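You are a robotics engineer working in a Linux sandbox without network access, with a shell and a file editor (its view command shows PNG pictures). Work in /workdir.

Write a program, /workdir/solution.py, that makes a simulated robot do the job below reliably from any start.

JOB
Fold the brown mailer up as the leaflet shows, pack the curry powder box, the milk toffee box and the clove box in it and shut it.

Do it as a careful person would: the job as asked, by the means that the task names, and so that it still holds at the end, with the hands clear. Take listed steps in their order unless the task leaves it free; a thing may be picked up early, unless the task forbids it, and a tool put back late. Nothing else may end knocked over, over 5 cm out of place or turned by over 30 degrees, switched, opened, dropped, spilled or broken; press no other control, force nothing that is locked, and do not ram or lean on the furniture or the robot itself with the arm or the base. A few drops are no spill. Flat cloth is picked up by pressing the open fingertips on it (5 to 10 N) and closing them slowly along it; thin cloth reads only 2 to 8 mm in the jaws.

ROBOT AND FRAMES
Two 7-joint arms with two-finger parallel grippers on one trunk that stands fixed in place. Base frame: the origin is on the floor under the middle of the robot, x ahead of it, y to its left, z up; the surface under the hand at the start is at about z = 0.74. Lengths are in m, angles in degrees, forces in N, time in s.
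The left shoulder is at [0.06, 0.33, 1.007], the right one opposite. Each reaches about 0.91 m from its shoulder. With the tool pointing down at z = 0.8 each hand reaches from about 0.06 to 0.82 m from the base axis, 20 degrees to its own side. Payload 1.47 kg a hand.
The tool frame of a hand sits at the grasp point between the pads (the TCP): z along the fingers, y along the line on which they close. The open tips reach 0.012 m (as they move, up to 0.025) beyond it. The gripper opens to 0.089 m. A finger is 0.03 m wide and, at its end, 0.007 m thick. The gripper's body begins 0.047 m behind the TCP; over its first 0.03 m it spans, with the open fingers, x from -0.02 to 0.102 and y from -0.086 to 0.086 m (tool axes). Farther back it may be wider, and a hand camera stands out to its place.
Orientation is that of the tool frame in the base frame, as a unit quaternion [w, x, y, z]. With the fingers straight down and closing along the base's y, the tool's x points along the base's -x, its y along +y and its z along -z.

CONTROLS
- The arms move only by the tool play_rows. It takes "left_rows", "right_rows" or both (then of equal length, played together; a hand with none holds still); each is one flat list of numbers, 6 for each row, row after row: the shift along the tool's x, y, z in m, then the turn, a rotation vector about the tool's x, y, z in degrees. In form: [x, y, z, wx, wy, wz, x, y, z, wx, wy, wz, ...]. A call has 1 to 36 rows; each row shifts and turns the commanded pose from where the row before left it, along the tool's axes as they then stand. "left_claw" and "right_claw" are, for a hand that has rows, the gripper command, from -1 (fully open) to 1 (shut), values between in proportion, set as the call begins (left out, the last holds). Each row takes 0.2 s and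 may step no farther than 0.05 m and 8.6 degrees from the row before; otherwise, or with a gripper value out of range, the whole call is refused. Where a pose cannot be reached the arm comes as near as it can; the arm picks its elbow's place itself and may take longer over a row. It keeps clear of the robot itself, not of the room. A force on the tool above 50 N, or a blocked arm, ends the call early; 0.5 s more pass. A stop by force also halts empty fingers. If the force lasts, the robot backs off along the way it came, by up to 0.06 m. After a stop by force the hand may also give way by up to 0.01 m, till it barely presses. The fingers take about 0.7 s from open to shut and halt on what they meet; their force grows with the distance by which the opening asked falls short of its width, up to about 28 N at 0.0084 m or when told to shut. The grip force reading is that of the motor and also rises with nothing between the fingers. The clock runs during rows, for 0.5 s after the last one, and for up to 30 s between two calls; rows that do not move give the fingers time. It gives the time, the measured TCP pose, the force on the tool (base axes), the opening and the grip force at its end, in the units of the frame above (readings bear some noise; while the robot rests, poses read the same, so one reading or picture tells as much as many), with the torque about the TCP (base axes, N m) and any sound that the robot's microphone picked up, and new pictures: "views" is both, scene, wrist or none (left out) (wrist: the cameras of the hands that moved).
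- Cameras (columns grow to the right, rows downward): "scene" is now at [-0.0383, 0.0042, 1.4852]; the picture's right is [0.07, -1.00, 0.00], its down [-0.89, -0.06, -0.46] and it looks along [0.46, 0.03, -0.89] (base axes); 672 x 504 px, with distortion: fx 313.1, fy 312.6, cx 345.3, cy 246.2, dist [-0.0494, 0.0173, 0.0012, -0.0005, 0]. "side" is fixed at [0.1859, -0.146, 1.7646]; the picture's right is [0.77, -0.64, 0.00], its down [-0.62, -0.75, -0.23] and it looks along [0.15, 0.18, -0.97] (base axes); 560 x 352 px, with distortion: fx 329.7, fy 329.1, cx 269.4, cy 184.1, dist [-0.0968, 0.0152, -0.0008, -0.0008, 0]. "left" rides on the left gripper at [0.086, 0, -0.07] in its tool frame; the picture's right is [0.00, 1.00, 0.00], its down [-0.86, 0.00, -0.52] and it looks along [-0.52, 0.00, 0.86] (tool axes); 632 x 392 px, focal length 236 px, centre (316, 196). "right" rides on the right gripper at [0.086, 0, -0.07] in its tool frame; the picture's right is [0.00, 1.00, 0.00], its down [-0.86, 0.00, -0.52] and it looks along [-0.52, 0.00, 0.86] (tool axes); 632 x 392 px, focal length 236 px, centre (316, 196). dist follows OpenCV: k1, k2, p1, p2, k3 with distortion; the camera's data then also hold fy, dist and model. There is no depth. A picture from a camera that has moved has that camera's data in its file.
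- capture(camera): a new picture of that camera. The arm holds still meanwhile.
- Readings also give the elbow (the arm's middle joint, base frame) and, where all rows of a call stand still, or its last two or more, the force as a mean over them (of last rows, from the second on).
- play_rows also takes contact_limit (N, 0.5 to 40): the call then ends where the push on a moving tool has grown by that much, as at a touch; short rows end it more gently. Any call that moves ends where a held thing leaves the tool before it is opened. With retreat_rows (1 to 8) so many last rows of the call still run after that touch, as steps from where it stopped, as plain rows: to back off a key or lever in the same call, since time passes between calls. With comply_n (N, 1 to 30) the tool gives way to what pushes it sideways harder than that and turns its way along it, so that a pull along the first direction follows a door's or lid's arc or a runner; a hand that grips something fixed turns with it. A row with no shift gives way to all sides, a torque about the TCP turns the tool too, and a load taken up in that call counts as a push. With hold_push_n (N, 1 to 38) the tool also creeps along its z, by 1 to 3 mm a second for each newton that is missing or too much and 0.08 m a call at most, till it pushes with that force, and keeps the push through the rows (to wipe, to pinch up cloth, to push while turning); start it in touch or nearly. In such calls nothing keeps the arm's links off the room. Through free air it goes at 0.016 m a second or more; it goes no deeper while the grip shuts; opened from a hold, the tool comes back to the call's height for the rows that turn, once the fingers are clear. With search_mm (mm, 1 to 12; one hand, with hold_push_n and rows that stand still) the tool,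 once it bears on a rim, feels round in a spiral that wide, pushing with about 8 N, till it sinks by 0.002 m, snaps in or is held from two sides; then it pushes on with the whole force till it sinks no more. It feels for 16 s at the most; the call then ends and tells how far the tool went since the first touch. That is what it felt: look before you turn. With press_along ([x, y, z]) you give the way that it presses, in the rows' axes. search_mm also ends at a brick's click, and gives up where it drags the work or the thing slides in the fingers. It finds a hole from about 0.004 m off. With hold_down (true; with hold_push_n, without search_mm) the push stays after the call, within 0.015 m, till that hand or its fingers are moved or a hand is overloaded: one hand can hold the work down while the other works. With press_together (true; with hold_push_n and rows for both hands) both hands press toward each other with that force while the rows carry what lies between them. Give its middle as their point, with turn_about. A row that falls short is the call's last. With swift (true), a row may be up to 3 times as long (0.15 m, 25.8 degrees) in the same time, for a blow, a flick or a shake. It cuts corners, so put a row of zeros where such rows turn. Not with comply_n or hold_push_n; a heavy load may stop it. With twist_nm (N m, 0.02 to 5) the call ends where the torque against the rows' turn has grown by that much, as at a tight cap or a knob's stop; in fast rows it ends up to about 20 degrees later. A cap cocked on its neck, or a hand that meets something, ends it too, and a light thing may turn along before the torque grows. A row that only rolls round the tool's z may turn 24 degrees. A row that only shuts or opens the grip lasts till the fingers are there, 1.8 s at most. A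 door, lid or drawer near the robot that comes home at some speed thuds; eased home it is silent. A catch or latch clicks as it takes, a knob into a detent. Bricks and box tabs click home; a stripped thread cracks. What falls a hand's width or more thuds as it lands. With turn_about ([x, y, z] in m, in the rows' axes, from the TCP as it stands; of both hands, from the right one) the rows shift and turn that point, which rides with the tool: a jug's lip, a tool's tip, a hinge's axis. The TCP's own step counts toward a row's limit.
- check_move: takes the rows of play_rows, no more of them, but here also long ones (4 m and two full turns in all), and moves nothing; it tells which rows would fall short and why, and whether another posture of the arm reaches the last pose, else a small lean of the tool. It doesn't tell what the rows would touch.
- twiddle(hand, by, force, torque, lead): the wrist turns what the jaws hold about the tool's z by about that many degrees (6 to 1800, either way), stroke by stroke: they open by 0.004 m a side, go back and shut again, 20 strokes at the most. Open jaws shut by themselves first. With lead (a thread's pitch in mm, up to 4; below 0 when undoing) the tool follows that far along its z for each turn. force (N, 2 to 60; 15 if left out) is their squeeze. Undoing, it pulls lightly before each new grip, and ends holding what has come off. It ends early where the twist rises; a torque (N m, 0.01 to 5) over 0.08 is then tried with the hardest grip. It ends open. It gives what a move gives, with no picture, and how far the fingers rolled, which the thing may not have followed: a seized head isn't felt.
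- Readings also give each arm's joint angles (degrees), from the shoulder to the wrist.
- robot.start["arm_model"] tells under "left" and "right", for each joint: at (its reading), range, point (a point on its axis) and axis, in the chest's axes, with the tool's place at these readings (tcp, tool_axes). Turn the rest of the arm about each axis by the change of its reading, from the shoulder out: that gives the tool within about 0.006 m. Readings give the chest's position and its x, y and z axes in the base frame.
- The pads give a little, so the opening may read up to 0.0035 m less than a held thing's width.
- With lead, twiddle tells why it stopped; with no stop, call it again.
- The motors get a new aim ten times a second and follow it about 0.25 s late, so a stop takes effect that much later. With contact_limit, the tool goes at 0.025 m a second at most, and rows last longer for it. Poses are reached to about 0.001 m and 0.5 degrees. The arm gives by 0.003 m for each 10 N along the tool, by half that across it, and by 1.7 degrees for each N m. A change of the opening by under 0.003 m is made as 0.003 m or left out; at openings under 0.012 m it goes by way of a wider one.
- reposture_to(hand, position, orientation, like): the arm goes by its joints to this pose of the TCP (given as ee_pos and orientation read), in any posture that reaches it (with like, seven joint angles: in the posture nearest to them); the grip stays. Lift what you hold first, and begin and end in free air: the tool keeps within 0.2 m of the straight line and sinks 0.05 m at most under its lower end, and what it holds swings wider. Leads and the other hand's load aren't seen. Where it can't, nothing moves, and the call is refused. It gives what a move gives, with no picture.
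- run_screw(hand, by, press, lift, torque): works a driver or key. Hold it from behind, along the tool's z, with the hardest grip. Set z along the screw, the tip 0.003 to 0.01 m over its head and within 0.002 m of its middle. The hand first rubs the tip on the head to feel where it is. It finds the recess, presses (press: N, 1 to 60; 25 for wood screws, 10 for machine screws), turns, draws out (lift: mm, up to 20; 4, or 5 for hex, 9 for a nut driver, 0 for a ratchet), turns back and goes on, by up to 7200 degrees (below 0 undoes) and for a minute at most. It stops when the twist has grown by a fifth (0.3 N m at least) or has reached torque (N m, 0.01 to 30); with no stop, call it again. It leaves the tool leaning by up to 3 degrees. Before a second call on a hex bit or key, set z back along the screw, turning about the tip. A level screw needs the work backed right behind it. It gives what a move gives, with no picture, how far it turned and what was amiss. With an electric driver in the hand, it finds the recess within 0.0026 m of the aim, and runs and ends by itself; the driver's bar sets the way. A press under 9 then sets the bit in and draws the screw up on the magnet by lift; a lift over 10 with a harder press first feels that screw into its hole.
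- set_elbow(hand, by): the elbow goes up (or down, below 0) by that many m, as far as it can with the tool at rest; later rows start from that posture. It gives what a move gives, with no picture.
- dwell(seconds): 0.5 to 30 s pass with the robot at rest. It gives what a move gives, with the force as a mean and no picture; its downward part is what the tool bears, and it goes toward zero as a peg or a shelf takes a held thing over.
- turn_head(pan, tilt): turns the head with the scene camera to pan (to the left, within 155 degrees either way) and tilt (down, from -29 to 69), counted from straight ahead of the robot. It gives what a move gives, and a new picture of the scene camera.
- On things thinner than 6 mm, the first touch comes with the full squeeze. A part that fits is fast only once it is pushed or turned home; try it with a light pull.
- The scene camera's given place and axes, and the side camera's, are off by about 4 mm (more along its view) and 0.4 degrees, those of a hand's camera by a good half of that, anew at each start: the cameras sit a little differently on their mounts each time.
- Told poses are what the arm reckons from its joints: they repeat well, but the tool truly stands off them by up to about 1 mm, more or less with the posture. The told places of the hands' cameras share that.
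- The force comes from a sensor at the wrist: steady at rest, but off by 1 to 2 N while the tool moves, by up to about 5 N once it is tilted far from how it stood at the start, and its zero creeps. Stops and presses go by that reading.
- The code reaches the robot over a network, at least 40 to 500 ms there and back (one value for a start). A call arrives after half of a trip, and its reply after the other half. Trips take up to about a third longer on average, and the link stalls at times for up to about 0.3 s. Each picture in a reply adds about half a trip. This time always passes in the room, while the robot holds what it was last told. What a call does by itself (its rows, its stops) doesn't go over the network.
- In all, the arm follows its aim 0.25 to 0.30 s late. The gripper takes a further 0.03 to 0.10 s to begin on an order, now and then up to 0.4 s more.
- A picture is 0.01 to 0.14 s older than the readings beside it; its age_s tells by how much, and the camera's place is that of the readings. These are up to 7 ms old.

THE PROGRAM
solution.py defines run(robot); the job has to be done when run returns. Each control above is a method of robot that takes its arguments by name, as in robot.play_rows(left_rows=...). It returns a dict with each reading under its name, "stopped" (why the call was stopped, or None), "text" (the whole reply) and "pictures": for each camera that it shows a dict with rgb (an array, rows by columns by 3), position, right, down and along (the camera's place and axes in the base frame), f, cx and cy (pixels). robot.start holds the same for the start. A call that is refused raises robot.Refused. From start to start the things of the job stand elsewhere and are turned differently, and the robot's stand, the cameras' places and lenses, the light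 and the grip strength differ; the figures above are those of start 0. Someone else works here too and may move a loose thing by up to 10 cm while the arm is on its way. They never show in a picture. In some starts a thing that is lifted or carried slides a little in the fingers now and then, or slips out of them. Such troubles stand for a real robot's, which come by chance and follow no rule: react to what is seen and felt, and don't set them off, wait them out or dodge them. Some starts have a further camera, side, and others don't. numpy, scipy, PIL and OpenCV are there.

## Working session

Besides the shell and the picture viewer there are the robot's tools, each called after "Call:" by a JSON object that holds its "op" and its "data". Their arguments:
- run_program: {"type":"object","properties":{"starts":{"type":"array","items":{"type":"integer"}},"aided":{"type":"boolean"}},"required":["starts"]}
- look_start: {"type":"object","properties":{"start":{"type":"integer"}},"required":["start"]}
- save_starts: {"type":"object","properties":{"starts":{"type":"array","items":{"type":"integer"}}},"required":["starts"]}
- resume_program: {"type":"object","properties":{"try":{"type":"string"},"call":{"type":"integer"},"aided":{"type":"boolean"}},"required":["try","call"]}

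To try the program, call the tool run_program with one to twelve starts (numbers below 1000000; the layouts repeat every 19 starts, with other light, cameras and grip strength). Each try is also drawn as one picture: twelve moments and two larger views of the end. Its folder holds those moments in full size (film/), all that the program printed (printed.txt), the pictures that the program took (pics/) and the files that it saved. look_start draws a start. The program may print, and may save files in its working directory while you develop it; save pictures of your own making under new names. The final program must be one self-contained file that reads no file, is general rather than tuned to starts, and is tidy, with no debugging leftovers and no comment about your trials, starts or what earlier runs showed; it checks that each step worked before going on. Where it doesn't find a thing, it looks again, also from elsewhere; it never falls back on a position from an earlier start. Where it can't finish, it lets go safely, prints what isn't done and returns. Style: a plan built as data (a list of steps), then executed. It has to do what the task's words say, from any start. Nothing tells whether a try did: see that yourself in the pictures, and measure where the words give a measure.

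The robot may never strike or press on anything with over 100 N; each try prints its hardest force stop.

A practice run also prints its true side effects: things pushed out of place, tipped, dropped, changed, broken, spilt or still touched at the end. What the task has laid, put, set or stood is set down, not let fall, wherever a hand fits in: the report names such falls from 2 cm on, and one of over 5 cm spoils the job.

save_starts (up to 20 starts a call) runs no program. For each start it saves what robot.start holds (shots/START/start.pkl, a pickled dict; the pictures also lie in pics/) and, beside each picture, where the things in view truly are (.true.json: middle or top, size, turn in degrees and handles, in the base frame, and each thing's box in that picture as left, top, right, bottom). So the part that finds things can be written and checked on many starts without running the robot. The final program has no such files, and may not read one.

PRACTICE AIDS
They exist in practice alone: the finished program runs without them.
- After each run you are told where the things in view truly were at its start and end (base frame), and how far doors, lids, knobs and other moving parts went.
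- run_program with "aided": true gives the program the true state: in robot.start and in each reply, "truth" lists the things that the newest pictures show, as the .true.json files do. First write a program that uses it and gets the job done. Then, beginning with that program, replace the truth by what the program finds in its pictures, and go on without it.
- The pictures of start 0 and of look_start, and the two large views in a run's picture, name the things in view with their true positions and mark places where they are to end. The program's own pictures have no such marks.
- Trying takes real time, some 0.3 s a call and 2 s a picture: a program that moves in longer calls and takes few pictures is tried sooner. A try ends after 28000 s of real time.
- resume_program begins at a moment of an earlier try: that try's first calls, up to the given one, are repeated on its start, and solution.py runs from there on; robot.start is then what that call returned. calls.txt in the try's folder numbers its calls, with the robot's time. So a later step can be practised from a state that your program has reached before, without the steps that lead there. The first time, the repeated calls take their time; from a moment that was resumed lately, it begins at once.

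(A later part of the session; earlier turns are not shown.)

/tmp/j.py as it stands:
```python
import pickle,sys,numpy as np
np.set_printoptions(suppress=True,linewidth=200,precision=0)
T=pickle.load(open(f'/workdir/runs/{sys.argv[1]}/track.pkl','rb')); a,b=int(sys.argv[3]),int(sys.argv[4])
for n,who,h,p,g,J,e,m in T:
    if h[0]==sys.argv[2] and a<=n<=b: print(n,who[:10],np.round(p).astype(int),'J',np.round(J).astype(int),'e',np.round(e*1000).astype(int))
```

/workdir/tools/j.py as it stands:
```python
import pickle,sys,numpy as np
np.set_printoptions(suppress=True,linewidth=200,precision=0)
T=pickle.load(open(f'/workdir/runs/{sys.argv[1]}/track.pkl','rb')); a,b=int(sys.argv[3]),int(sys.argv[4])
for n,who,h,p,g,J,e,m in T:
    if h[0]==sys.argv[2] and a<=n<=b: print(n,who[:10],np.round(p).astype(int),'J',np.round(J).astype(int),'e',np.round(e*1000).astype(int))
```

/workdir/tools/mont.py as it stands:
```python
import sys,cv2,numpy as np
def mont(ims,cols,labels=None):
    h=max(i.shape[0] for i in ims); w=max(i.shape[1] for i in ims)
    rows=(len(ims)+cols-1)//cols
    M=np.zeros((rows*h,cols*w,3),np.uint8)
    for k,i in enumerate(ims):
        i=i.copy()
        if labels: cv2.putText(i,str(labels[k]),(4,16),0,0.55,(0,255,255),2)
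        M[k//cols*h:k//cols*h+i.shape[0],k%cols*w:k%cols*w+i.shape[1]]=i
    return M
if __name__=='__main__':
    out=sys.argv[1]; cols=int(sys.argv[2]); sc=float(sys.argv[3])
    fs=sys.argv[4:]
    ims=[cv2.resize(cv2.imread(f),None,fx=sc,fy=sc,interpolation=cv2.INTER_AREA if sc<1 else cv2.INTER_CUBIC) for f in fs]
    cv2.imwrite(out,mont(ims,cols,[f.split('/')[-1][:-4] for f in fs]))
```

```bash
cd /workdir; for s in 0 1 2 3 4 5 7 10 11 12 14 16; do echo "--- $s"; grep -h "^== [A-Z]\|^!!" runs/058_start$s/log.txt | sed 's/the force on the tool changed by as much as was asked.*@/TOUCH @/' | cut -c1-150 | head -5; done
```

```text
--- 0
!! making room to fold the right ears in: the right fingers shut to 0 mm, not on what they should @ 138 make_room:1014 grip_front_wall:1034 grasp:1041
!! fold the right ears in: the mailer does not look as it should @ 162 fold_ears:1126 confirm:823 spied:1702 locate:799
!! making room to fold the right ears in: the right fingers shut to 0 mm, not on what they should @ 197 make_room:1014 grip_front_wall:1034 grasp:1041
!! fold the right ears in: the left hand did not get where it was sent @ 215 fold_ears:1125 pin:923 go:452 play:586
!! making room to fold the left ears in: stopped in row 4 (right hand): TOUCH @ 252 make_room:1014 grip_front_wall:1033 go:452 play:577
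--- 1
!! pack the curry powder box: stopped in row 5 (right hand): the held thing left the tool; the commanded pose is now the measured one @ 371 pack:1358 
== END lBE=90 lFE=90 lI=88 lW=89 lO=90 lTop=91 rFE=90 rI=86 rW=89 rO=90 rTop=94
--- 2
!! fold and lock the left wall: the right hand did not get where it was sent @ 223 fold_left_wall:1231 hold_front_wall:1139 go:452 play:586
!! fold and lock the left wall: the right hand did not get where it was sent @ 243 fold_left_wall:1231 hold_front_wall:1139 go:452 play:586
!! fold and lock the left wall: the right hand did not get where it was sent @ 265 fold_left_wall:1231 hold_front_wall:1139 go:452 play:586
== GAVE UP B=78 F=84 lBE=78 lFE=81 T=1
--- 3
!! pack the curry powder box: stopped in row 16 (right hand): the held thing left the tool; the commanded pose is now the measured one @ 404 pack:1362
!! making room to fold the right wing in: stopped in row 5 (left hand): TOUCH @ 561 make_room:1012 grip_side_wall:1153 go:452 play:577
!! making room to fold the flap: stopped in row 5 (left hand): TOUCH @ 602 make_room:1012 grip_side_wall:1153 go:452 play:577
!! shut the lid: the right hand did not get where it was sent @ 653 shut_lid:1474 go:452 play:586
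!! making room to shut the lid: stopped in row 5 (left hand): TOUCH @ 686 make_room:1012 grip_side_wall:1153 go:452 play:577
--- 4
!! shut the lid: the right hand did not get where it was sent @ 526 shut_lid:1476 go:452 play:586
!! checking after: shut the lid: the mailer does not look as it should @ 564 lid_shut:1558 look:819
!! checking after: shut the lid: the mailer does not look as it should @ 606 lid_shut:1558 look:819
!! shut the lid: the right hand did not get where it was sent @ 655 shut_lid:1476 go:452 play:586
!! making room to shut the lid: stopped in row 5 (left hand): TOUCH @ 679 make_room:1012 grip_side_wall:1153 go:452 play:577
--- 5
!! pack the curry powder box: stopped in row 6 (right hand): TOUCH @ 365 pack:1339 pick_up:1330 go:452 play:577
!! making room to fold the right wing in: stopped in row 5 (left hand): TOUCH @ 511 make_room:1012 grip_side_wall:1153 go:452 play:577
!! making room to fold the flap: stopped in row 5 (left hand): TOUCH @ 551 make_room:1012 grip_side_wall:1153 go:452 play:577
!! making room to fold the flap: stopped in row 5 (left hand): TOUCH @ 600 make_room:1012 grip_side_wall:1153 go:452 play:577
!! fold the flap: the left fingers shut to 0 mm, not on what they should @ 620 fold_flap:1436 grasp:1041
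--- 7
!! pack the milk toffee box: stopped in row 7 (right hand): the held thing left the tool; the commanded pose is now the measured one @ 384 pack:1355 g
!! pack the milk toffee box: stopped in row 3 (right hand): the held thing left the tool; the commanded pose is now the measured one @ 414 pack:1354 g
!! shut the lid: the right hand did not get where it was sent @ 599 shut_lid:1476 go:452 play:586
!! making room to shut the lid: stopped in row 5 (left hand): TOUCH @ 665 make_room:1012 grip_side_wall:1153 go:452 play:577
!! shut the lid: the right hand did not get where it was sent @ 685 shut_lid:1476 go:452 play:586
--- 10
!! shut the lid: the right hand did not get where it was sent @ 548 shut_lid:1474 go:452 play:586
== GAVE UP lFE=90 lI=85 lW=88 lO=90 lTop=94 Lid=55 rFE=90 rW=88 rO=90 rTop=94 T=51
--- 11
!! fold the flap: the left fingers shut to 0 mm, not on what they should @ 588 fold_flap:1436 grasp:1041
!! fold the flap: the left fingers shut to 0 mm, not on what they should @ 617 fold_flap:1436 grasp:1041
== GAVE UP lFE=90 lI=94 lW=82 lO=90 lTop=85 rI=93 rW=83 rO=90 rTop=86 T=61
--- 12
!! pack the curry powder box: the curry powder box does not stay in sight @ 371 pack:1339 pick_up:1327
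!! pack the curry powder box: the curry powder box does not stay in sight @ 425 pack:1339 pick_up:1327
!! pack the curry powder box: the curry powder box does not stay in sight @ 483 pack:1339 pick_up:1327
== GAVE UP F=89 lTop=83 rBE=90 rFE=90 rI=98 rO=90 rTop=81
--- 14
== END lBE=90 lFE=90 lI=85 lW=89 lO=90 lTop=94 rFE=90 rI=92 rW=89 rO=90 rTop=87
--- 16
!! making room to fold the right wing in: stopped in row 5 (left hand): TOUCH @ 510 make_room:1012 grip_side_wall:1153 go:452 play:577
!! making room to fold the flap: stopped in row 5 (left hand): TOUCH @ 552 make_room:1012 grip_side_wall:1153 go:452 play:577
!! making room to shut the lid: stopped in row 5 (left hand): TOUCH @ 603 make_room:1012 grip_side_wall:1153 go:452 play:577
!! shut the lid: the right hand did not get where it was sent @ 624 shut_lid:1476 go:452 play:586
!! making room to shut the lid: stopped in row 5 (left hand): TOUCH @ 684 make_room:1012 grip_side_wall:1153 go:452 play:577
```

```bash
cd /workdir && for s in 14 4 10 3; do echo "--- $s"; awk '/^== 13/{f=1} f' runs/058_start$s/log.txt | grep -v "perch\|stand_aside\|let_go" | cut -c1-175 | head -15; done
```

```text
--- 14
== 13 shut the lid n 561 t 1135
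   >> 564 r [400.8 207.4  -0.5] err [ 1.2 -0.1 -0.3] sup 0.96 [0.2 0.3 0.2] F=90 lW=82 lTop=88 rBE=90 rFE=90 rI=97 rW=84 rO=90 rTop=82 T=61
   PLACE [400.8 207.4  -0.5] -> None crowding [0.] [27.7] depth [152.8]
   >> 566 r [400.5 207.5  -0.5] err [ 0.9  0.  -0.3] sup 0.96 [0.2 0.3 0.2] B=89 F=90 lW=82 rBE=90 rFE=90 rI=97 rW=84 rO=90 rTop=82 T=61
567 shut_lid r[52.8 -25.1 247.3] F[0.3 -0.1 0.4] g44.0  
568 shut_lid r[58.4 -25.1 198.1] F[0.6 -0.4 -0.2]  
569 shut_lid r[43.6 -24.8 169.4] F[-0. -0.6 2.9]  
570 shut_lid r[11.5 -25. 154.3] F[1.2 0. 3. ] g34.3  
571 shut_lid r[-4.4 -25. 132.8] F[2.6 -1.1 7.9] g40.5  
572 shut_lid r[-19.7 -23.8 106.1] F[-0.1 0.8 6.8] g44.8  
573 shut_lid r[-27.6 -24.3 83.3] F[-0.6 0.3 4.4] g45.1  
574 shut_lid r[-29.7 -24.1 90.1] F[-1.5 -0. 6.5]  
575 shut_lid r[-33.6 -25.6 67.2] F[-0.1 -0.2 4. ] HELD 
576 shut_lid r[-33.3 -24.8 69.2] F[0.6 -0.4 -0.3]  
577 shut_lid r[-30.2 -23.2 56.1] F[3. -2.1 9.3]  
--- 4
== 13 shut the lid n 513 t 1151
   >> 516 r [394.4 169.   -0.6] err [ 2.2  0.4 -0.5] sup 0.97 [0.2 0.3 0.2] F=90 lW=83 lTop=87 rBE=90 rFE=90 rI=96 rW=83 rO=90 rTop=83 T=62
   PLACE [394.4 169.   -0.6] -> None crowding [0.] [0.] depth [98.5]
   >> 518 r [394.4 168.7  -0.6] err [ 2.1  0.2 -0.4] sup 0.96 [0.2 0.3 0.2] B=89 F=90 lW=83 rBE=90 rFE=90 rI=96 rW=83 rO=90 rTop=83 T=62
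519 shut_lid r[53. -25.2 246.9] F[0.6 0. 0.4] g43.7  
520 shut_lid r[57.8 -25.2 197.9] F[0.2 -0.2 0.5]  
521 shut_lid r[43. -24.6 168.8] F[-0.4 -0.1 3.5]  
522 shut_lid r[11.7 -24.9 154.1] F[0.2 0.5 3.7] g33.9  
523 shut_lid r[-5.6 -24.6 133.5] F[1.7 -0.4 7.7] g40.3  
524 shut_lid r[-16.2 -24.3 110.4] F[3. 0.2 10. ] g45.8  
525 shut_lid r[-25.8 -24.6 87.7] F[1.2 -0.4 8.6] g45.8  
526 shut_lid r[-23.1 -22.8 99.6] F[5.8 -0.1 17.2] ERR[5 2 12 0 -2 0] J[10 40 59 101 -41 62 -6]  
!! shut the lid: the right hand did not get where it was sent @ 526 shut_lid:1476 go:452 play:586
   >> 537 l [370.4  76.7  -0.6] err [ 25.4 -91.3  -0.9] sup 0.00 [10 10  4] lBE=90 lW=83 lO=90 lTop=91 Lid=10 rBE=90 rI=88 rW=83 rO=90 rTop=91 T=63
   >> 538 l [370.4  76.7  -0.6] err [ 25.4 -91.3  -0.9] sup 0.00 [10 10  4] lBE=90 lW=83 lO=90 lTop=91 Lid=10 rBE=90 rI=88 rW=83 rO=90 rTop=91 T=63
--- 10
== 13 shut the lid n 537 t 1104
   >> 540 r [396.5 128.3  -0. ] err [-0.3 -0.6 -0. ] sup 0.97 [0.2 0.3 0.2] F=90 lW=83 lTop=89 rBE=90 rFE=90 rI=94 rW=82 rO=90 rTop=85 T=62
   PLACE [396.5 128.3  -0. ] -> None crowding [0.] [0.] depth [151.6]
   >> 542 r [396.6 128.3  -0. ] err [-0.2 -0.4  0.1] sup 0.95 [0.2 0.3 0.2] B=89 F=90 lW=83 rBE=90 rFE=90 rI=94 rW=82 rO=90 rTop=85 T=62
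543 shut_lid r[53.1 -25.3 245.9] F[0.5 0. -0.7] g43.7  
544 shut_lid r[58.4 -25.2 196.9] F[0.5 0.1 -0.4]  
545 shut_lid r[43.1 -24.7 168.3] F[-0.2 1.1 2.4]  
546 shut_lid r[11.7 -24.8 153.3] F[0.6 0.9 2.4] g33.6  
547 shut_lid r[-4.9 -24.7 133.3] F[3.1 -0. 7.8] g40.9  
548 shut_lid r[-10.6 -22.3 119.6] F[8.1 -1.1 23.4] g47.3 ERR[7 2 15 0 -2 0] J[-1 33 65 110 -43 58 -6]  
!! shut the lid: the right hand did not get where it was sent @ 548 shut_lid:1474 go:452 play:586
   >> 556 l [396.  127.7   0.1] err [1.  0.1 0.1] sup 0.83 [0.3 0.4 0.2] lFE=90 lI=85 lW=83 lO=90 lTop=95 Lid=25 rFE=90 rW=82 rO=90 rTop=94 T=64
   >> 557 l [395.6 127.8   0.3] err [0.6 0.1 0.3] sup 0.85 [0.3 0.4 0.2] lFE=90 lI=85 lW=83 lO=90 lTop=95 Lid=25 rFE=90 rW=82 rO=90 rTop=94 T=64
   >> 558 r [394.9 127.3  -0. ] err [-0.1 -0.4 -0. ] sup 0.89 [0.3 0.4 0.2] lFE=90 lI=85 lW=83 lO=90 lTop=95 Lid=25 rFE=90 rW=82 rO=90 rTop=94 T=64
   GAUGE {'lid': 28, 'flap': 60, 'left wing': 85, 'right wing': 85} lFE=90 lI=85 lW=83 lO=90 lTop=95 Lid=25 rFE=90 rW=82 rO=90 rTop=94 T=64
--- 3
== 13 shut the lid n 642 t 1416
   >> 645 r [396.7 155.8  -0.4] err [ 0.5 -0.1 -0.3] sup 0.94 [0.2 0.3 0.2] F=90 lW=81 lTop=87 rBE=90 rFE=90 rI=96 rW=84 rO=90 rTop=83 T=61
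   PLACE [396.7 155.8  -0.4] -> None crowding [0.] [12.2] depth [202.9]
   >> 647 r [396.7 155.6  -0.4] err [ 0.4 -0.1 -0.2] sup 0.97 [0.2 0.3 0.2] B=89 F=90 lW=81 rBE=90 rFE=90 rI=96 rW=84 rO=90 rTop=83 T=61
648 shut_lid r[52.7 -24.7 246.7] F[0.4 -0.9 -0.4] g43.7  
649 shut_lid r[58.3 -24.5 197.8] F[0.3 -0.7 0. ]  
650 shut_lid r[44.1 -23.9 168.9] F[-0.4 -0.2 2.8]  
651 shut_lid r[11.5 -25.3 152.8] F[0.7 -0.2 2.8] g34.0  
652 shut_lid r[-4. -24.9 134.3] F[3. -0.9 9.9] g40.7  
653 shut_lid r[-10.5 -23.1 115.9] F[7.5 -1.3 18.2] g47.3 ERR[7 2 11 0 -2 -1] J[7 34 59 105 -42 59 -6]  
!! shut the lid: the right hand did not get where it was sent @ 653 shut_lid:1474 go:452 play:586
   >> 664 l [437.2  43.3   3.5] err [  65.9 -111.7    6.3] sup 0.27 [1.7 1.7 1. ] lI=85 lW=81 lO=90 lTop=95 Lid=13 rBE=90 rI=96 rW=84 rO=90 rTop=83 T=74
   >> 665 l [432.9  42.4   5.8] err [  61.6 -112.6    8.6] sup 0.19 [2.5 2.9 1.4] lI=85 lW=81 lO=90 lTop=95 Lid=13 rBE=90 rI=96 rW=84 rO=90 rTop=83 T=74
   >> 674 l [371.9 155.5  -2.3] err [0.6 0.7 0.5] sup 0.91 [0.3 0.4 0.2] B=91 F=90 lBE=90 lFE=90 lI=85 lW=81 lO=90 lTop=95 Lid=13 rW=84 T=74
   >> 677 r [371.6 154.7  -2.8] err [ 0.3 -0.3  0. ] sup 0.94 [0.3 0.4 0.2] lFE=90 lW=81 lO=90 lTop=95 Lid=13 rFE=90 rI=96 rW=84 rO=90 rTop=83 T=74
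```

```bash
cd /workdir && for s in 14 1; do echo "--- $s"; awk '/^== 13/{f=1} f' runs/058_start$s/log.txt | grep -v "perch\|stand_aside\|let_go" | cut -c1-175 | tail -n +8 | head -16; done; echo; awk '/^== 13/{f=1} f' runs/058_start10/log.txt | grep -v "perch\|stand_aside\|let_go" | cut -c1-175 | sed -n 16,40p; ls runs/058_start14/film | tail -3
```

```text
--- 14
570 shut_lid r[11.5 -25. 154.3] F[1.2 0. 3. ] g34.3  
571 shut_lid r[-4.4 -25. 132.8] F[2.6 -1.1 7.9] g40.5  
572 shut_lid r[-19.7 -23.8 106.1] F[-0.1 0.8 6.8] g44.8  
573 shut_lid r[-27.6 -24.3 83.3] F[-0.6 0.3 4.4] g45.1  
574 shut_lid r[-29.7 -24.1 90.1] F[-1.5 -0. 6.5]  
575 shut_lid r[-33.6 -25.6 67.2] F[-0.1 -0.2 4. ] HELD 
576 shut_lid r[-33.3 -24.8 69.2] F[0.6 -0.4 -0.3]  
577 shut_lid r[-30.2 -23.2 56.1] F[3. -2.1 9.3]  
578 shut_lid r[-30.4 -23.1 56.1] F[3.3 -3. 13. ]  
579 shut_lid r[-31.8 -23.5 57.1] F[-0.3 -1.1 2.1] HELD 
580 shut_lid r[-29.7 -23.3 69. ] F[0.7 -0.4 -0.2]  
581 shut_lid r[-30.2 -23.1 189.3] F[0.7 -0.8 -0.4]  
   >> 588 l [389.1 206.5  -0.8] err [-0.3  0.3  0.2] sup 0.97 [0.3 0.4 0.2] B=91 F=89 lTop=94 Lid=91 rBE=90 rFE=90 rI=92 rW=89 rO=90 rTop=87 T=88
   >> 590 r [389.3 206.2  -1.1] err [-0.  -0.1 -0.2] sup 0.98 [0.3 0.4 0.2] lBE=90 lFE=90 lI=85 lW=89 lO=90 lTop=94 rFE=90 rI=92 rW=89 rO=90 rTop=87
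   GAUGE {'lid': 90, 'flap': 90, 'left wing': 90, 'right wing': 90} lBE=90 lFE=90 lI=85 lW=89 lO=90 lTop=94 rFE=90 rI=92 rW=89 rO=90 rTop=87
== END lBE=90 lFE=90 lI=85 lW=89 lO=90 lTop=94 rFE=90 rI=92 rW=89 rO=90 rTop=87
--- 1
586 shut_lid r[11.5 -25. 152.7] F[0.3 -0.1 3.4] g34.8  
587 shut_lid r[-4.7 -24.3 133.4] F[2.9 -0.2 8.7] g41.3  
588 shut_lid r[-20.3 -23.4 106.2] F[3.1 0.2 12.1] g44.8  
589 shut_lid r[-23.7 -23.9 97.6] F[0.3 0.3 1.3] g45.1 HELD 
590 shut_lid r[-28.3 -23.9 84. ] F[-0.5 1. 2.9] g45.1  
591 shut_lid r[-29.2 -25.1 88.9] F[-1.6 -2. 5.9]  
592 shut_lid r[-32.6 -26.3 68.3] F[-0.3 0.2 1.6] HELD 
593 shut_lid r[-33.3 -24.7 69.7] F[-0.1 -0.1 -0.6]  
594 shut_lid r[-30.5 -22.9 56.2] F[2.3 -1.5 9.4]  
595 shut_lid r[-30.7 -22.9 56.2] F[2.8 -1.3 12.3]  
596 shut_lid r[-34. -24.5 58.6] F[-0.5 1. 1.7] HELD 
597 shut_lid r[-30.4 -23.1 70.6] F[-0.1 -0.3 -0.8]  
598 shut_lid r[-29.9 -23.2 189.7] F[0. -0.2 -1. ]  
   >> 605 l [408.4 132.5 -11. ] err [1.8 0.5 0.1] sup 0.95 [0.3 0.4 0.2] B=91 F=89 lTop=91 Lid=91 rBE=90 rFE=90 rI=86 rW=89 rO=90 rTop=94 T=88
   >> 607 r [405.6 131.4 -11.2] err [-1.4 -0.6  0. ] sup 0.97 [0.3 0.4 0.2] lBE=90 lFE=90 lI=88 lW=89 lO=90 lTop=91 rFE=90 rI=86 rW=89 rO=90 rTop=94
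   GAUGE {'lid': 90, 'flap': 90, 'left wing': 90, 'right wing': 90} lBE=90 lFE=90 lI=88 lW=89 lO=90 lTop=91 rFE=90 rI=86 rW=89 rO=90 rTop=94

   >> 561 r [394.8 126.9   0.1] err [-0.3 -0.7 -0. ] sup 0.96 [0.2 0.3 0.2] F=90 lW=83 lTop=95 Lid=25 rBE=90 rFE=90 rI=86 rW=82 rO=90 rTop=94 T=64
   PLACE [394.8 126.9   0.1] -> None crowding [0.] [0.] depth [149.9]
   >> 563 r [394.8 127.3   0.2] err [-0.4 -0.4  0.1] sup 0.95 [0.2 0.3 0.2] B=91 F=90 lW=83 Lid=25 rBE=90 rFE=90 rI=86 rW=82 rO=90 rTop=94 T=64
564 shut_lid r[-2.2 -25.5 222.3] F[0.9 -0. -0.3] g43.7  
565 shut_lid r[-2.2 -25.4 173.3] F[0.6 0.4 -0.6]  
566 shut_lid r[-1.8 -25. 138.9] F[-0.5 -1. 2. ]  
567 shut_lid r[-6.3 -24.4 129.7] F[3.8 -1. 11.7] g42.8 ERR[4 1 8 0 -1 0] J[-2 36 66 105 -37 64 -12]  
568 shut_lid r[-16.4 -25.3 108.8] F[0.9 0.3 2.4] g44.8  
569 shut_lid r[-23.1 -25.3 96.1] F[1.3 0.4 0.9] g44.0  
570 shut_lid r[-27.4 -25.5 82.8] F[1. -0.5 1.5] g44.5  
571 shut_lid r[-28.7 -25.6 85.7] F[0.9 -0.5 2.6] HELD 
572 shut_lid r[-29.1 -25.6 88.4] F[-0. -0.6 1.4]  
573 shut_lid r[-32.4 -25.2 71.4] F[1.1 -0.7 4.7]  
574 shut_lid r[-31.6 -23.2 63.5] F[2.4 -0.6 10.4]  
575 shut_lid r[-31.6 -23.2 63.2] F[1.4 -0.8 13.3]  
576 shut_lid r[-34. -24. 65.3] F[-0.1 1.1 2.3] HELD 
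577 shut_lid r[-31.8 -24. 78.1] F[-0.3 0.4 0.4]  
578 shut_lid r[-31.2 -23.4 197.3] F[0.3 0.5 -0.7]  
   >> 583 l [375.3 127.1  -0.3] err [-21.6   0.3  -0. ] sup 0.58 [0.4 0.4 0.2] F=91 lW=88 lTop=94 Lid=55 rBE=90 rFE=90 rI=85 rW=88 rO=90 rTop=94 T=51
   >> 585 r [381.4 126.3  -0.1] err [-15.6  -0.7   0.2] sup 0.67 [0.4 0.4 0.2] lFE=90 lI=85 lW=88 lO=90 lTop=94 Lid=55 rFE=90 rW=88 rO=90 rTop=94 T=51
   GAUGE {'lid': 52, 'flap': 75, 'left wing': 85, 'right wing': 85} lFE=90 lI=85 lW=88 lO=90 lTop=94 Lid=55 rFE=90 rW=88 rO=90 rTop=94 T=51
   >> 588 r [384.8 126.6  -0.3] err [-12.2  -0.3   0. ] sup 0.70 [0.3 0.4 0.2] F=91 lW=88 lTop=94 Lid=55 rBE=90 rFE=90 rI=85 rW=88 rO=90 rTop=94 T=51
   PLACE [384.8 126.6  -0.3] -> None crowding [0.] [0.] depth [139.9]
   >> 590 r [384.9 126.4  -0.3] err [-12.2  -0.6  -0.1] sup 0.72 [0.3 0.4 0.2] B=91 F=91 lW=88 Lid=55 rBE=90 rFE=90 rI=85 rW=88 rO=90 rTop=94 T=51
591 shut_lid r[-32.4 -24.8 176. ] F[0.9 0.5 -0.7] g43.7  
09_833s.png
10_1026s.png
11_1191s.png
```

View /workdir/runs/058_start14/film.png

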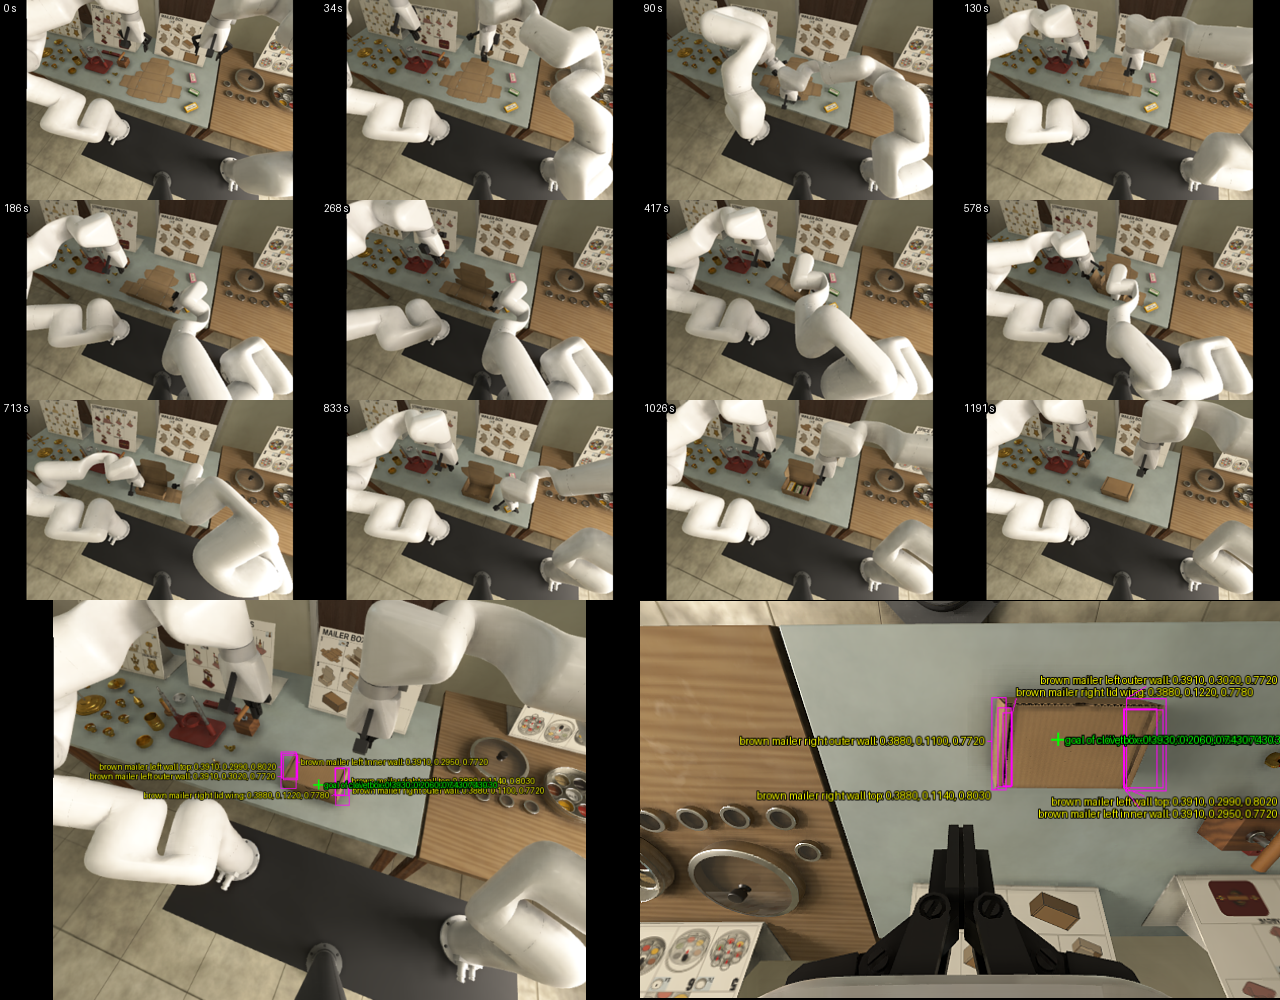

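```bash
cd /workdir && awk '/^== 2 /{f=1} /^== 4/{f=0} f' runs/058_start0/log.txt | grep -v "perch\|stand_aside\|let_go" | cut -c1-165 | head -58
```

```text
== 2 raise the back wall n 67 t 148
   >> 72 r [336.7 155.2  35.7] err [ 1.4 -1.7  0.5] sup 0.91 [0.2 0.3 0.1] F=85 lFE=-10 rFE=-10
   PLACE [336.7 155.2  35.7] -> [288.7 147.2 -12. ] crowding [0.] [12.2] depth [91.5]
74 grip_front_wall r[-59.6 -39.4 80.8] F[-0.9 0.3 0. ] g34.0  
75 grip_front_wall r[-59.2 -40. 27.7] F[-0.4 0.1 0.3]  
76 grasp r[-59.2 -39.9 27.9] F[-0.5 -0.1 0.3] g2.6  
77 make_room r[-112.4 38.2 27.7] F[-0.7 -0.2 -0.1]  
78 make_room r[-58.6 -39.7 27.6] F[-0.4 -0.7 -0.1] g32.0  
79 make_room r[-58.9 -39.5 138.3] F[-0.1 -0.6 -0.2]  
   >> 82 r [288.5 149.1 -11.8] err [ 0.5 -1.1  0.3] sup 0.95 [0.2 0.3 0.1] F=85 lFE=-10 rFE=-9
   >> 87 r [288.6 147.3 -11.8] err [ 0.6 -2.9  0.3] sup 0.89 [0.2 0.4 0.1] F=85 lFE=-10 rFE=-9
88 raise_back_wall r[-9.3 -161. 199.9] F[-0.5 -0.2 -0.1] g60.4  
89 raise_back_wall r[-10.1 -161.7 136.4] F[0. -0.5 0.3] g60.4  
90 pin r[-10.3 -161.6 46.4] F[0. -0.5 -0.1]  
91 pin r[-10.1 -161.3 19.5] F[0.2 -0.1 0.1]  
92 pin r[-9.7 -161.8 9.1] F[-0.3 -1.2 1.1] TOUCH 
93 pin r[-9.9 -161.3 7.6] F[-1.2 -8.5 29.4]  
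   >> 96 l [290.  149.4 -11.9] err [ 2.  -1.4  0.2] sup 0.92 [0.2 0.3 0.1] F=85 lFE=-9 rFE=-9 rI=1
97 raise_back_wall l[313.9 -33.2 197.7] F[-0.6 0.1 -0.2] g39.9 (30)  
98 pry l[305.5 -37. 31.9] F[-0.4 0. -0.4] g39.9 (30)  
99 pry l[306.2 -36.7 6.5] F[-0.6 -0.1 0. ] (30)  
100 pry l[305.5 -37.1 0.6] F[-0.2 0.2 -0.1] (30) TOUCH 
101 pry l[305. -35.1 0.8] F[-0.4 -0.1 -0.4] (30)  
102 pry l[296.8 -35.4 0.9] F[0.6 0.1 -0.6] (30) TOUCH 
103 pry l[296.8 -35.4 1.8] F[2.7 0.4 -0.5] (30)  
104 pry l[295.4 -33.9 5.9] F[3.2 -0.1 -0.7] (30)  
105 pry l[293.9 -36.5 6.8] F[3. 1.2 -0.8] (30)  
106 pry l[290.3 -34.3 5.9] F[2.6 -1.4 -0.2] (28)  
107 pry l[288.6 -32.4 1.5] F[2.1 1.5 -0.2] (28)  
108 lift_edge l[288.5 -34.1 4.2] F[2.6 2.1 -0.3] (29)  
109 lift_edge l[283.1 -37.7 34. ] F[1.7 1.2 -0.5] (28)  
110 lift_edge l[272. -36.2 62.5] F[1.8 0.5 -0.7] (28)  
111 lift_edge l[257.6 -34.9 88.9] F[2.1 -1.1 -0.4] (28)  
112 lift_edge l[241.4 -34.5 114.1] F[0.9 -0. -0.8] (32)  
113 lift_edge l[222.3 -34.5 136. ] F[0.8 -0.7 -0.9] (31)  
114 raise_back_wall l[90.3 -35.1 209.8] F[0.5 -0.2 -1.1] (31)  
115 raise_back_wall l[-14.9 -34.5 187.7] F[0.4 0.1 -0.4] (31)  
116 raise_back_wall l[-30.4 -35.2 178.9] F[0.3 -0.4 -0.1] g0.0 (30)  
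117 raise_back_wall l[72.4 -34.2 61.5] F[2.5 4.6 20.6] ERR[5 0 8 0 0 0] J[-45 -34 84 145 46 49 -8] (30)  
118 raise_back_wall l[34.3 -34.5 37.8] F[1.7 0.6 3.9] (30)  
119 raise_back_wall l[28.8 -34.5 31.3] F[3.4 2.2 10.2] (30)  
120 raise_back_wall l[125.9 -34.6 48.7] F[-0.6 0.1 -0.7] ERR[-4 1 -6 0 0 0] J[-74 -33 105 130 42 55 -9] (31)  
125 raise_back_wall r[-10.8 -161.7 29. ] F[-0.5 -0.6 0.6] HELD 
126 raise_back_wall r[-9. -159.6 136.4] F[0. -0.5 0. ]  
   >> 133 r [285.7 148.6 -11.7] err [ 0.7 -4.4  0.3] sup 0.74 [0.3 0.6 0.1] lBE=-5 lFE=-9 Lid=28 rBE=-5 rFE=-9 T=1
   GAUGE {'back wall': 90, 'lid': 24} lBE=-5 lFE=-9 Lid=28 rBE=-5 rFE=-9 T=1
== 3 fold the right ears in n 133 t 316
   >> 134 r [285.8 149.8 -11.7] err [ 0.8 -3.2  0.3] sup 0.75 [0.3 0.7 0.1] lBE=-5 lFE=-9 Lid=28 rBE=-5 rFE=-9 T=1
   PLACE [285.8 149.8 -11.7] -> [397.8  93.8   0. ] crowding [0.] [0.] depth [200.6]
136 grip_front_wall r[-58.2 -38.8 80. ] F[-0.7 -0.7 1. ] g34.0  
137 grip_front_wall r[-58.1 -39.3 26.6] F[-0.7 -0.6 0.9]  
138 grasp r[-58.1 -39.3 27. ] F[-0.4 -0.4 0.5] g0.0  
!! making room to fold the right ears in: the right fingers shut to 0 mm, not on what they should @ 138 make_room:1014 grip_front_wall:1034 grasp:1041
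   >> 148 l [410.5 166.9   8. ] err [ 1.4 -1.1  0.1] sup 0.94 [0.2 0.5 0.1] F=79 lBE=-5 lFE=-9 Lid=34 rFE=-9 T=2
   >> 151 l [408.8 167.7   7.7] err [-0.2 -0.1 -0.1] sup 0.71 [0.2 0.4 0.1] B=88 F=79 lBE=-5 lFE=-9 Lid=34 T=2
157 fold_ears l[-16.7 39.9 91.2] F[-0.8 0.3 -0.6]  
158 pin l[-16.9 39.6 40.9] F[-0.4 0.1 -0.7]  
159 pin l[-14.4 40.7 15.3] F[-0.7 0.6 -0.4]  
```

```bash
cd /workdir && for s in 1 2 3 4 5 7 10 11 12 14 16; do echo -n "$s: "; awk '/^== 2 /{f=1} /^== 3/{f=0} f' runs/058_start$s/log.txt | grep "raise_back_wall l" | sed -n 3,7p | awk '{$1="";$2="";print}' | sed 's/(..)//; s/g0.0//' | tr -d '\n' | cut -c1-230; echo; done; python3 tools/j.py 058_start0 l 96 121 | head -30
```

```text
1:   l[-15.3 -34.3 189.8] F[0.8 0.1 0.4]   l[-31.8 -35.3 180.5] F[0.7 0.3 0. ]    l[65.5 -35.2 53.8] F[0.3 0.5 0.7]   l[31.4 -34.9 38.7] F[2.1 0.4 4. ]   l[25. -35. 31.] F[5.5 1. 8.1] 

2:   l[-15.5 -35.5 187.4] F[1.2 -0.2 -0.1]   l[-32.3 -35.7 177.8] F[0.6 -0.2 0.4]    l[67.3 -35. 53.1] F[0.7 -0. 0.1]   l[33.3 -35.5 38.8] F[3.3 -0.4 3.1]   l[27.4 -35.5 31.2] F[4.8 1.9 8.5] 

3:   l[-15.8 -36.3 189.1] F[1.2 0.8 0.2]   l[-31.9 -36.4 179.1] F[0.9 0.4 0.1]    l[66.3 -36.2 52.6] F[0.8 0.1 0.2]   l[32.7 -36.8 38.3] F[3.8 2.1 3.3]   l[26.7 -36.8 31. ] F[5.6 2.4 8. ] 

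4:   l[-15.2 -35.8 189.4] F[0.9 -0.1 -0.3]   l[-32.1 -36.2 179.8] F[0.7 0.1 0.1]    l[65. -35.4 52.6] F[0.6 -0.1 -0.3]   l[32.5 -35.5 38. ] F[2.4 -0.3 2.6]   l[25.7 -35.8 29.8] F[3.6 1.3 9.5] 

5:   l[-14.9 -34.7 188. ] F[-0.3 0.8 0.7]   l[-31.2 -34.8 178. ] F[-0.1 0.6 0.4]    l[66.5 -34.8 51.9] F[-0.2 0.9 0. ]   l[33.1 -34.8 37.1] F[3. -0.1 1.8]   l[26.6 -35.1 29.2] F[4.1 2.7 9.2] 

7:   l[-16.1 -34.9 187.5] F[0.8 -0.3 0.3]   l[-31.5 -35.3 178.5] F[0.6 0.4 0. ]    l[65.5 -35.6 52.1] F[0.4 -0.1 0.2]   l[34.5 -34.5 37.5] F[3.6 0.9 3.2]   l[28.9 -34.9 30.2] F[4.4 2.9 9.2] 

10:   l[-15.9 -35. 188.8] F[0.7 0. 0.5]   l[-32.1 -34.9 179.1] F[1. 0.7 0.3]    l[66.1 -35.3 52.2] F[0.8 0.2 0.3]   l[32.7 -35.8 38. ] F[4.3 2.2 3.4]   l[26.7 -36.1 31.1] F[5.5 2.6 8.2] 

11:   l[-15.1 -36. 187.8] F[1. 0.4 -0.1]   l[-32. -36.2 178.6] F[0.1 0.3 0.6]    l[66.2 -35.3 51.8] F[0.8 0.1 0.1]   l[33.8 -36.4 37.7] F[4.5 1.5 3.1]   l[27.8 -36.4 30.6] F[6.1 3.6 7.8] 

12:   l[-14.7 -34.4 188. ] F[1.2 -0.3 0.5]   l[-30.2 -34.7 178.6] F[0.5 0.3 0.9]    l[67.1 -34.9 51.4] F[0.6 -0.1 0.9]   l[33.4 -35.2 37.3] F[3.1 0.9 4.2]   l[27.3 -35.2 30.6] F[4.8 3. 8.9] 

14:   l[-15.4 -34. 189.4] F[1.4 -0.5 0.2]   l[-32.1 -35.2 179.5] F[1.3 -0.7 0. ]    l[65.1 -35.8 53.1] F[1. -0.3 0.6]   l[33.9 -35.6 37.9] F[3.8 -0.1 2.9]   l[27.7 -35.7 30.6] F[5.5 1.2 8.1] 

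16:   l[-14.2 -35. 188.1] F[0.9 0.7 0. ]   l[-30.5 -34.9 178. ] F[0.3 0.6 0. ]    l[66.3 -34.8 51.4] F[0.5 0.1 -0.1]   l[32.3 -35.5 37.2] F[2.3 0.6 3.4]   l[25.8 -35.6 29.5] F[4.3 2.5 9.2] 

97 raise_back [ 590   52  962 -192    0    0] J [  55   30  -37   83   18   73 -175] e [ 191  197 1239]
98 pry [ 581   50  797 -196    0    0] J [  41   36  -15   97   12   48 -175] e [ 230  202 1215]
99 pry [ 582   51  771 -196    0    0] J [  34   38   -7   98    7   45 -172] e [ 246  211 1206]
100 pry [ 581   50  765 -196    0    0] J [  31   38   -4   98    4   44 -170] e [ 252  217 1205]
101 pry [ 581   52  766 -196    0    0] J [  32   38   -4   98    3   44 -170] e [ 251  217 1205]
102 pry [ 573   54  766 -196    0    0] J [  32   37   -4  100    3   43 -170] e [ 247  219 1210]
103 pry [ 573   54  767 -196    0    0] J [  32   37   -4  101    3   43 -169] e [ 246  219 1211]
104 pry [ 573   61  770 -189    3   13] J [  10   36   16  105    6   38 -170] e [ 266  279 1216]
105 pry [ 569   48  771 -195   -2  -13] J [  30   39    3   94  -17   53 -151] e [ 254  214 1201]
106 pry [ 568   61  770 -188    2   12] J [   9   35   17  106    5   37 -169] e [ 264  282 1218]
107 pry [ 566   58  766 -192    0    0] J [  20   36    9  102   -8   43 -158] e [ 258  249 1214]
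108 lift_edge [ 565   57  769 -192    0    0] J [  20   36   10  103   -8   43 -158] e [ 257  250 1216]
109 lift_edge [ 559   54  799 -192    0    0] J [  19   32   11  103   -8   46 -158] e [ 243  255 1230]
110 lift_edge [ 549   58  827 -192    0    0] J [  19   27   12  106   -7   48 -158] e [ 226  263 1245]
111 lift_edge [ 535   62  854 -192    0    0] J [  18   22   12  108   -6   50 -158] e [ 206  271 1259]
112 lift_edge [ 519   66  879 -192    0    0] J [  18   17   13  111   -5   53 -159] e [ 185  278 1272]
113 lift_edge [ 500   70  901 -192    0    0] J [  17   12   14  114   -4   55 -159] e [ 163  285 1283]
114 raise_back [ 371   96  975 -192    0    0] J [  20  -16   16  132    4   64 -159] e [  24  328 1302]
115 raise_back [ 268  119  952 -192    0    0] J [  26  -36   17  150   11   65 -156] e [ -63  374 1274]
116 raise_back [253 121 944 -12   0   0] J [-12 -58  48 150  40  80  -2] e [-157  242 1191]
117 raise_back [354 101 827 -12   0   0] J [-45 -34  84 145  46  49  -8] e [ -15  182 1254]
118 raise_back [316 109 803 -12   0   0] J [-37 -34  83 152  50  45  -8] e [ -35  193 1254]
119 raise_back [311 110 796 -12  -1   0] J [-36 -34  84 153  52  44  -8] e [ -36  195 1254]
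120 raise_back [408  89 814 -12   5  -1] J [-74 -33 105 130  42  55  -9] e [  60  151 1245]
121 perch [ 300  301 1030  -12    0    0] J [-34 -55  26 144  21  89 -30] e [-106  193 1212]
```

```bash
cd /workdir && awk '/^== 5 /{f=1} f' runs/058_start2/log.txt | grep -v "stand_aside\|let_go" | cut -c1-165 | head -12; python3 tools/j.py 058_start2 r 196 224 | tail -9; echo ---5; grep -n "GAUGE {'flap" runs/058_start*/log.txt | sed 's/runs.058_//; s/log.txt:[0-9]*: *GAUGE//' | awk '{print $1,$2,$3,$NF}' | tr '\n' ';'; echo;  grep -n "GAUGE {'\(left\|right\) wing" runs/058_start*/log.txt | sed 's/runs.058_//; s/log.txt:[0-9]*: *GAUGE//' | awk '{s=""; for(i=1;i<=NF;i++) if ($i ~ /^[lr]W/) s=s" "$i; print $1,$2,$4,s}' | tr '\n' ';'
```

```text
== 5 fold and lock the left wall n 205 t 498
   >> 206 r [351.  159.1 -11.8] err [-0.  -0.9  0.2] sup 0.98 [0.2 0.4 0.1] lBE=78 lFE=81 rBE=76 rFE=81 T=1
   PLACE [351.  159.1 -11.8] -> [351.  191.1   0. ] crowding [0.] [1.] depth [155.7]
208 grip_front_wall r[-58.9 -38.6 80.2] F[0.5 -0.1 0.1] g33.9  
209 grip_front_wall r[-58.9 -38.1 28.5] F[0.6 -0.5 0. ]  
210 grasp r[-58.9 -38. 28.3] F[0.8 -0.2 0.1] g2.8  
211 make_room r[-56.8 -19.3 28.3] F[0.5 -0.3 0.7]  
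212 make_room r[-59.4 -39.8 28. ] F[0.6 -0.4 0.1] g31.8  
213 make_room r[-60.3 -38.6 137.3] F[0.6 -0.2 0.3]  
214 perch r[-19.5 -150.7 199.7] F[0.6 -0.3 -0.3] g0.0  
215 perch r[1.1 -270.9 319.2] F[0.9 -0.4 0.3]  
217 perch r[-20.5 -150.4 200.2] F[0.8 -0.5 0.2]  
210 grasp [285 130 793  78  -2 -10] J [-47 -57 103 122  77  58 -63] e [ -73 -110 1157]
211 make_room [291 147 793  90   0 -10] J [-52 -56 106 117  75  59 -74] e [ -54 -100 1157]
212 make_room [292 147 792  90   0 -10] J [-53 -56 106 117  75  60 -74] e [ -53  -99 1158]
213 make_room [291 148 902  90   0 -10] J [-46 -50  92 114  63  69 -67] e [ -58 -130 1193]
214 perch [332  40 964  90   0   0] J [-45 -47  78 116  47  81 -72] e [ -52 -147 1214]
215 perch [ 352  -80 1084   90    0    0] J [-40 -43  54 114  34  94 -82] e [ -51 -183 1241]
217 perch [331  41 965 180   0   0] J [ -37  -23   82  118   25   67 -145] e [   5 -224 1280]
222 fold_left_ [308  59 965 -90   0   0] J [-51 -75  68 113  67 103 100] e [ -76  -83 1102]
223 hold_front [307  62 965 -90   0   0] J [-51 -75  68 113  68 103 100] e [ -76  -83 1102]
---5
start1/ {'flap': 64} T=61;start10/ {'flap': 64} T=62;start11/ {'flap': 15} T=61;start11/ {'flap': 15} T=61;start11/ {'flap': 15} T=61;start14/ {'flap': 64} T=61;start16/ {'flap': 64} T=62;start3/ {'flap': 64} T=61;start4/ {'flap': 64} T=62;start5/ {'flap': 15} T=61;start5/ {'flap': 15} T=61;start5/ {'flap': 15} T=61;start7/ {'flap': 64} T=61;
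start1/ {'left 85}  lW=84;start1/ {'right 90}  lW=84 rW=82;start10/ {'left 85}  lW=83;start10/ {'right 85}  lW=83 rW=82;start11/ {'left 85}  lW=82;start11/ {'right 85}  lW=82 rW=84;start14/ {'left 85}  lW=83;start14/ {'right 85}  lW=83 rW=84;start16/ {'left 85}  lW=84;start16/ {'right 85}  lW=83 rW=83;start3/ {'left 85}  lW=83;start3/ {'right 85}  lW=83 rW=84;start4/ {'left 85}  lW=83;start4/ {'right 85}  lW=83 rW=83;start5/ {'left 85}  lW=82;start5/ {'right 85}  lW=82 rW=82;start7/ {'left 85}  lW=82;start7/ {'right 85}  lW=82 rW=84;
```

```bash
cd /workdir && awk '/^== 5 /{f=1} f' runs/058_start2/log.txt | sed -n 13,22p | cut -c1-200; python3 tools/j.py 058_start2 r 223 250 | head -12; grep -n "GAUGE {'flap" -B6 runs/058_start11/log.txt | head -8 | cut -c1-150; sed -n 1,60p tools/caps.py
```

```text
217 perch r[-20.5 -150.4 200.2] F[0.8 -0.5 0.2]  
   >> 218 r [347.8 188.9  -0. ] err [ 0.1 -1.  -0.1] sup 0.98 [0.2 0.4 0.1] B=78 F=84 rBE=76 rFE=81 T=1
   >> 219 r [347.7 188.8  -0. ] err [ 0.  -1.1 -0.1] sup 0.97 [0.2 0.4 0.1] B=78 F=84 rBE=76 rFE=81 T=1
220 perch l[-20.2 150. 319.7] F[0.4 0.1 -0.1] g0.0  
221 perch l[-19.4 149.8 199.5] F[0.5 0.1 0. ]  
222 fold_left_wall r[-39.5 -129.6 200. ] F[0.6 -0.6 0.4]  
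223 hold_front_wall r[-40.5 -126.9 200. ] F[0.6 -0.4 0.2] g33.9 ERR[19 -84 119 0 0 6] J[-51 -75 68 113 68 103 100]  
!! fold and lock the left wall: the right hand did not get where it was sent @ 223 fold_left_wall:1231 hold_front_wall:1139 go:452 play:586
224 let_go l[-19.4 149.9 199.9] F[0.5 -0.1 0.1] g0.0  
225 let_go l[-20.1 150.3 270.9] F[0.5 0. 0.2]  
223 hold_front [307  62 965 -90   0   0] J [-51 -75  68 113  68 103 100] e [ -76  -83 1102]
227 let_go [307  62 965 -90   0   0] J [-51 -75  68 113  68 103 100] e [ -76  -83 1102]
228 let_go [ 307   61 1035  -90    0    0] J [-54 -69  63 104  62 109 102] e [ -58  -88 1134]
229 let_go [ 307   61 1043  -90    0    0] J [-54 -68  62 103  61 110 102] e [ -56  -89 1138]
230 perch [ 328   39 1043  -90    0    0] J [-57 -67  63 104  59 109  99] e [ -44  -87 1144]
231 perch [ 347  -82 1085  -90    0    0] J [-58 -63  52 112  49 110  84] e [ -37  -99 1168]
233 perch [ 327   39 1034  180    0    0] J [ -32  -24   74  110   23   78 -145] e [  -3 -231 1281]
238 perch [ 328   40 1034  180    0    0] J [ -32  -24   74  110   23   78 -145] e [  -2 -231 1281]
239 perch [328  39 964 180   0   0] J [ -36  -24   81  119   25   67 -146] e [   0 -224 1279]
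242 fold_left_ [308  58 965 -90   0   0] J [-51 -75  68 113  67 103 100] e [ -75  -83 1103]
243 hold_front [305  65 964 -90   0   0] J [-51 -74  68 112  67 103 101] e [ -75  -83 1104]
249 let_go [305  65 964 -90   0   0] J [-51 -74  69 112  67 103 101] e [ -75  -83 1104]
570-569 let_go_of_wall r[-28.4 -94.3 122.7] F[-0. 0.4 -0.8]  
571-570 perch r[-20.8 -148.4 199.9] F[-0.1 0.5 -1. ] g0.0  
572-571 perch l[-21.6 148.6 270.4] F[0.1 0.6 0.6] g0.0  
573-   >> 572 l [402.2 165.2  -0.2] err [-0.1  0.2  0.7] sup 0.96 [0.3 0.4 0.2] F=90 lW=82 lTop=85 Lid=1 rBE=90 rFE=90 rI=94 rW=84 rO=90 rTop=85 T=61
574-573 perch r[-19.7 -150. 269.2] F[0.4 0.6 -0.8] g0.0  
575-   >> 574 r [403.9 164.6  -0.7] err [ 1.9 -0.4  0.1] sup 0.97 [0.3 0.4 0.2] lFE=90 lI=94 lW=82 lO=90 lTop=85 Lid=1 rI=94 rW=84 rO=90 rTop=85 T=61
576:   GAUGE {'flap': 15} lFE=90 lI=94 lW=82 lO=90 lTop=85 Lid=1 rI=94 rW=84 rO=90 rTop=85 T=61
--
import sys,pickle,glob,os; sys.path.insert(0,'tools')
from mont import mont
exec(''.join(open(f).read() for f in sorted(glob.glob('src/*.py'))))
H=open('dev/hook.py').read(); exec(H[H.index('SHORT='):H.index('class Spy')])
np.set_printoptions(suppress=True,precision=1,linewidth=200)
def caps(run):
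    run=f'runs/{run}'; out=[]
    P=sorted(glob.glob(run+'/pics/*.png')); C=sorted(glob.glob(run+'/cap_*.pkl'))
    for cam in('left','right','scene'):
        p=[f for f in P if f.endswith(cam+'.png')]; c=[f for f in C if f.endswith(cam+'.pkl')]
        import json
        pos=[np.array(json.load(open(f[:-3]+'json'))['position']) for f in p]; k=0
        for g in c:
            d=pickle.load(open(g,'rb'))
            while k<len(p) and (np.linalg.norm(pos[k]-d['p']['position'])>.0005 or '/000_' in p[k]): k+=1
            if k>=len(p): break
            d['p']['rgb']=cv2.imread(p[k])[...,::-1].copy(); d['cam']=cam; d['n']=int(g.split('cap_')[1][:3]); d['file']=p[k]; out.append(d); k+=1
    return sorted(out,key=lambda d:d['n'])
def rect(view,rgb,fr,u0,u1,v0,v1,s,z=2.9):
    U,V=np.meshgrid(np.arange(u1,u0,-s),np.arange(v1,v0,-s),indexing='ij')
    q=view.project(fr.to_base(np.stack([U,V,U*0+z],-1))).astype(np.float32)
    return cv2.remap(rgb[...,::-1].copy(),q[...,0],q[...,1],cv2.INTER_CUBIC)
def overlay(view,rgb,body,sc=2,colour=None):
    im=cv2.resize(rgb[...,::-1].copy(),None,fx=sc,fy=sc,interpolation=cv2.INTER_CUBIC)
    _,_,px,n=view.contour(body)
    if not len(px): return im
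    miss,ok=view.edges(*(colour or View.card_colour)(view),px,n,2)
    for p,m,o in zip(px,miss,ok): cv2.circle(im,tuple(np.round((p+.5)*sc-.5).astype(int)),1,(0,255,0) if o and abs(m)<1.2 else (0,0,255),-1)
    return im
```

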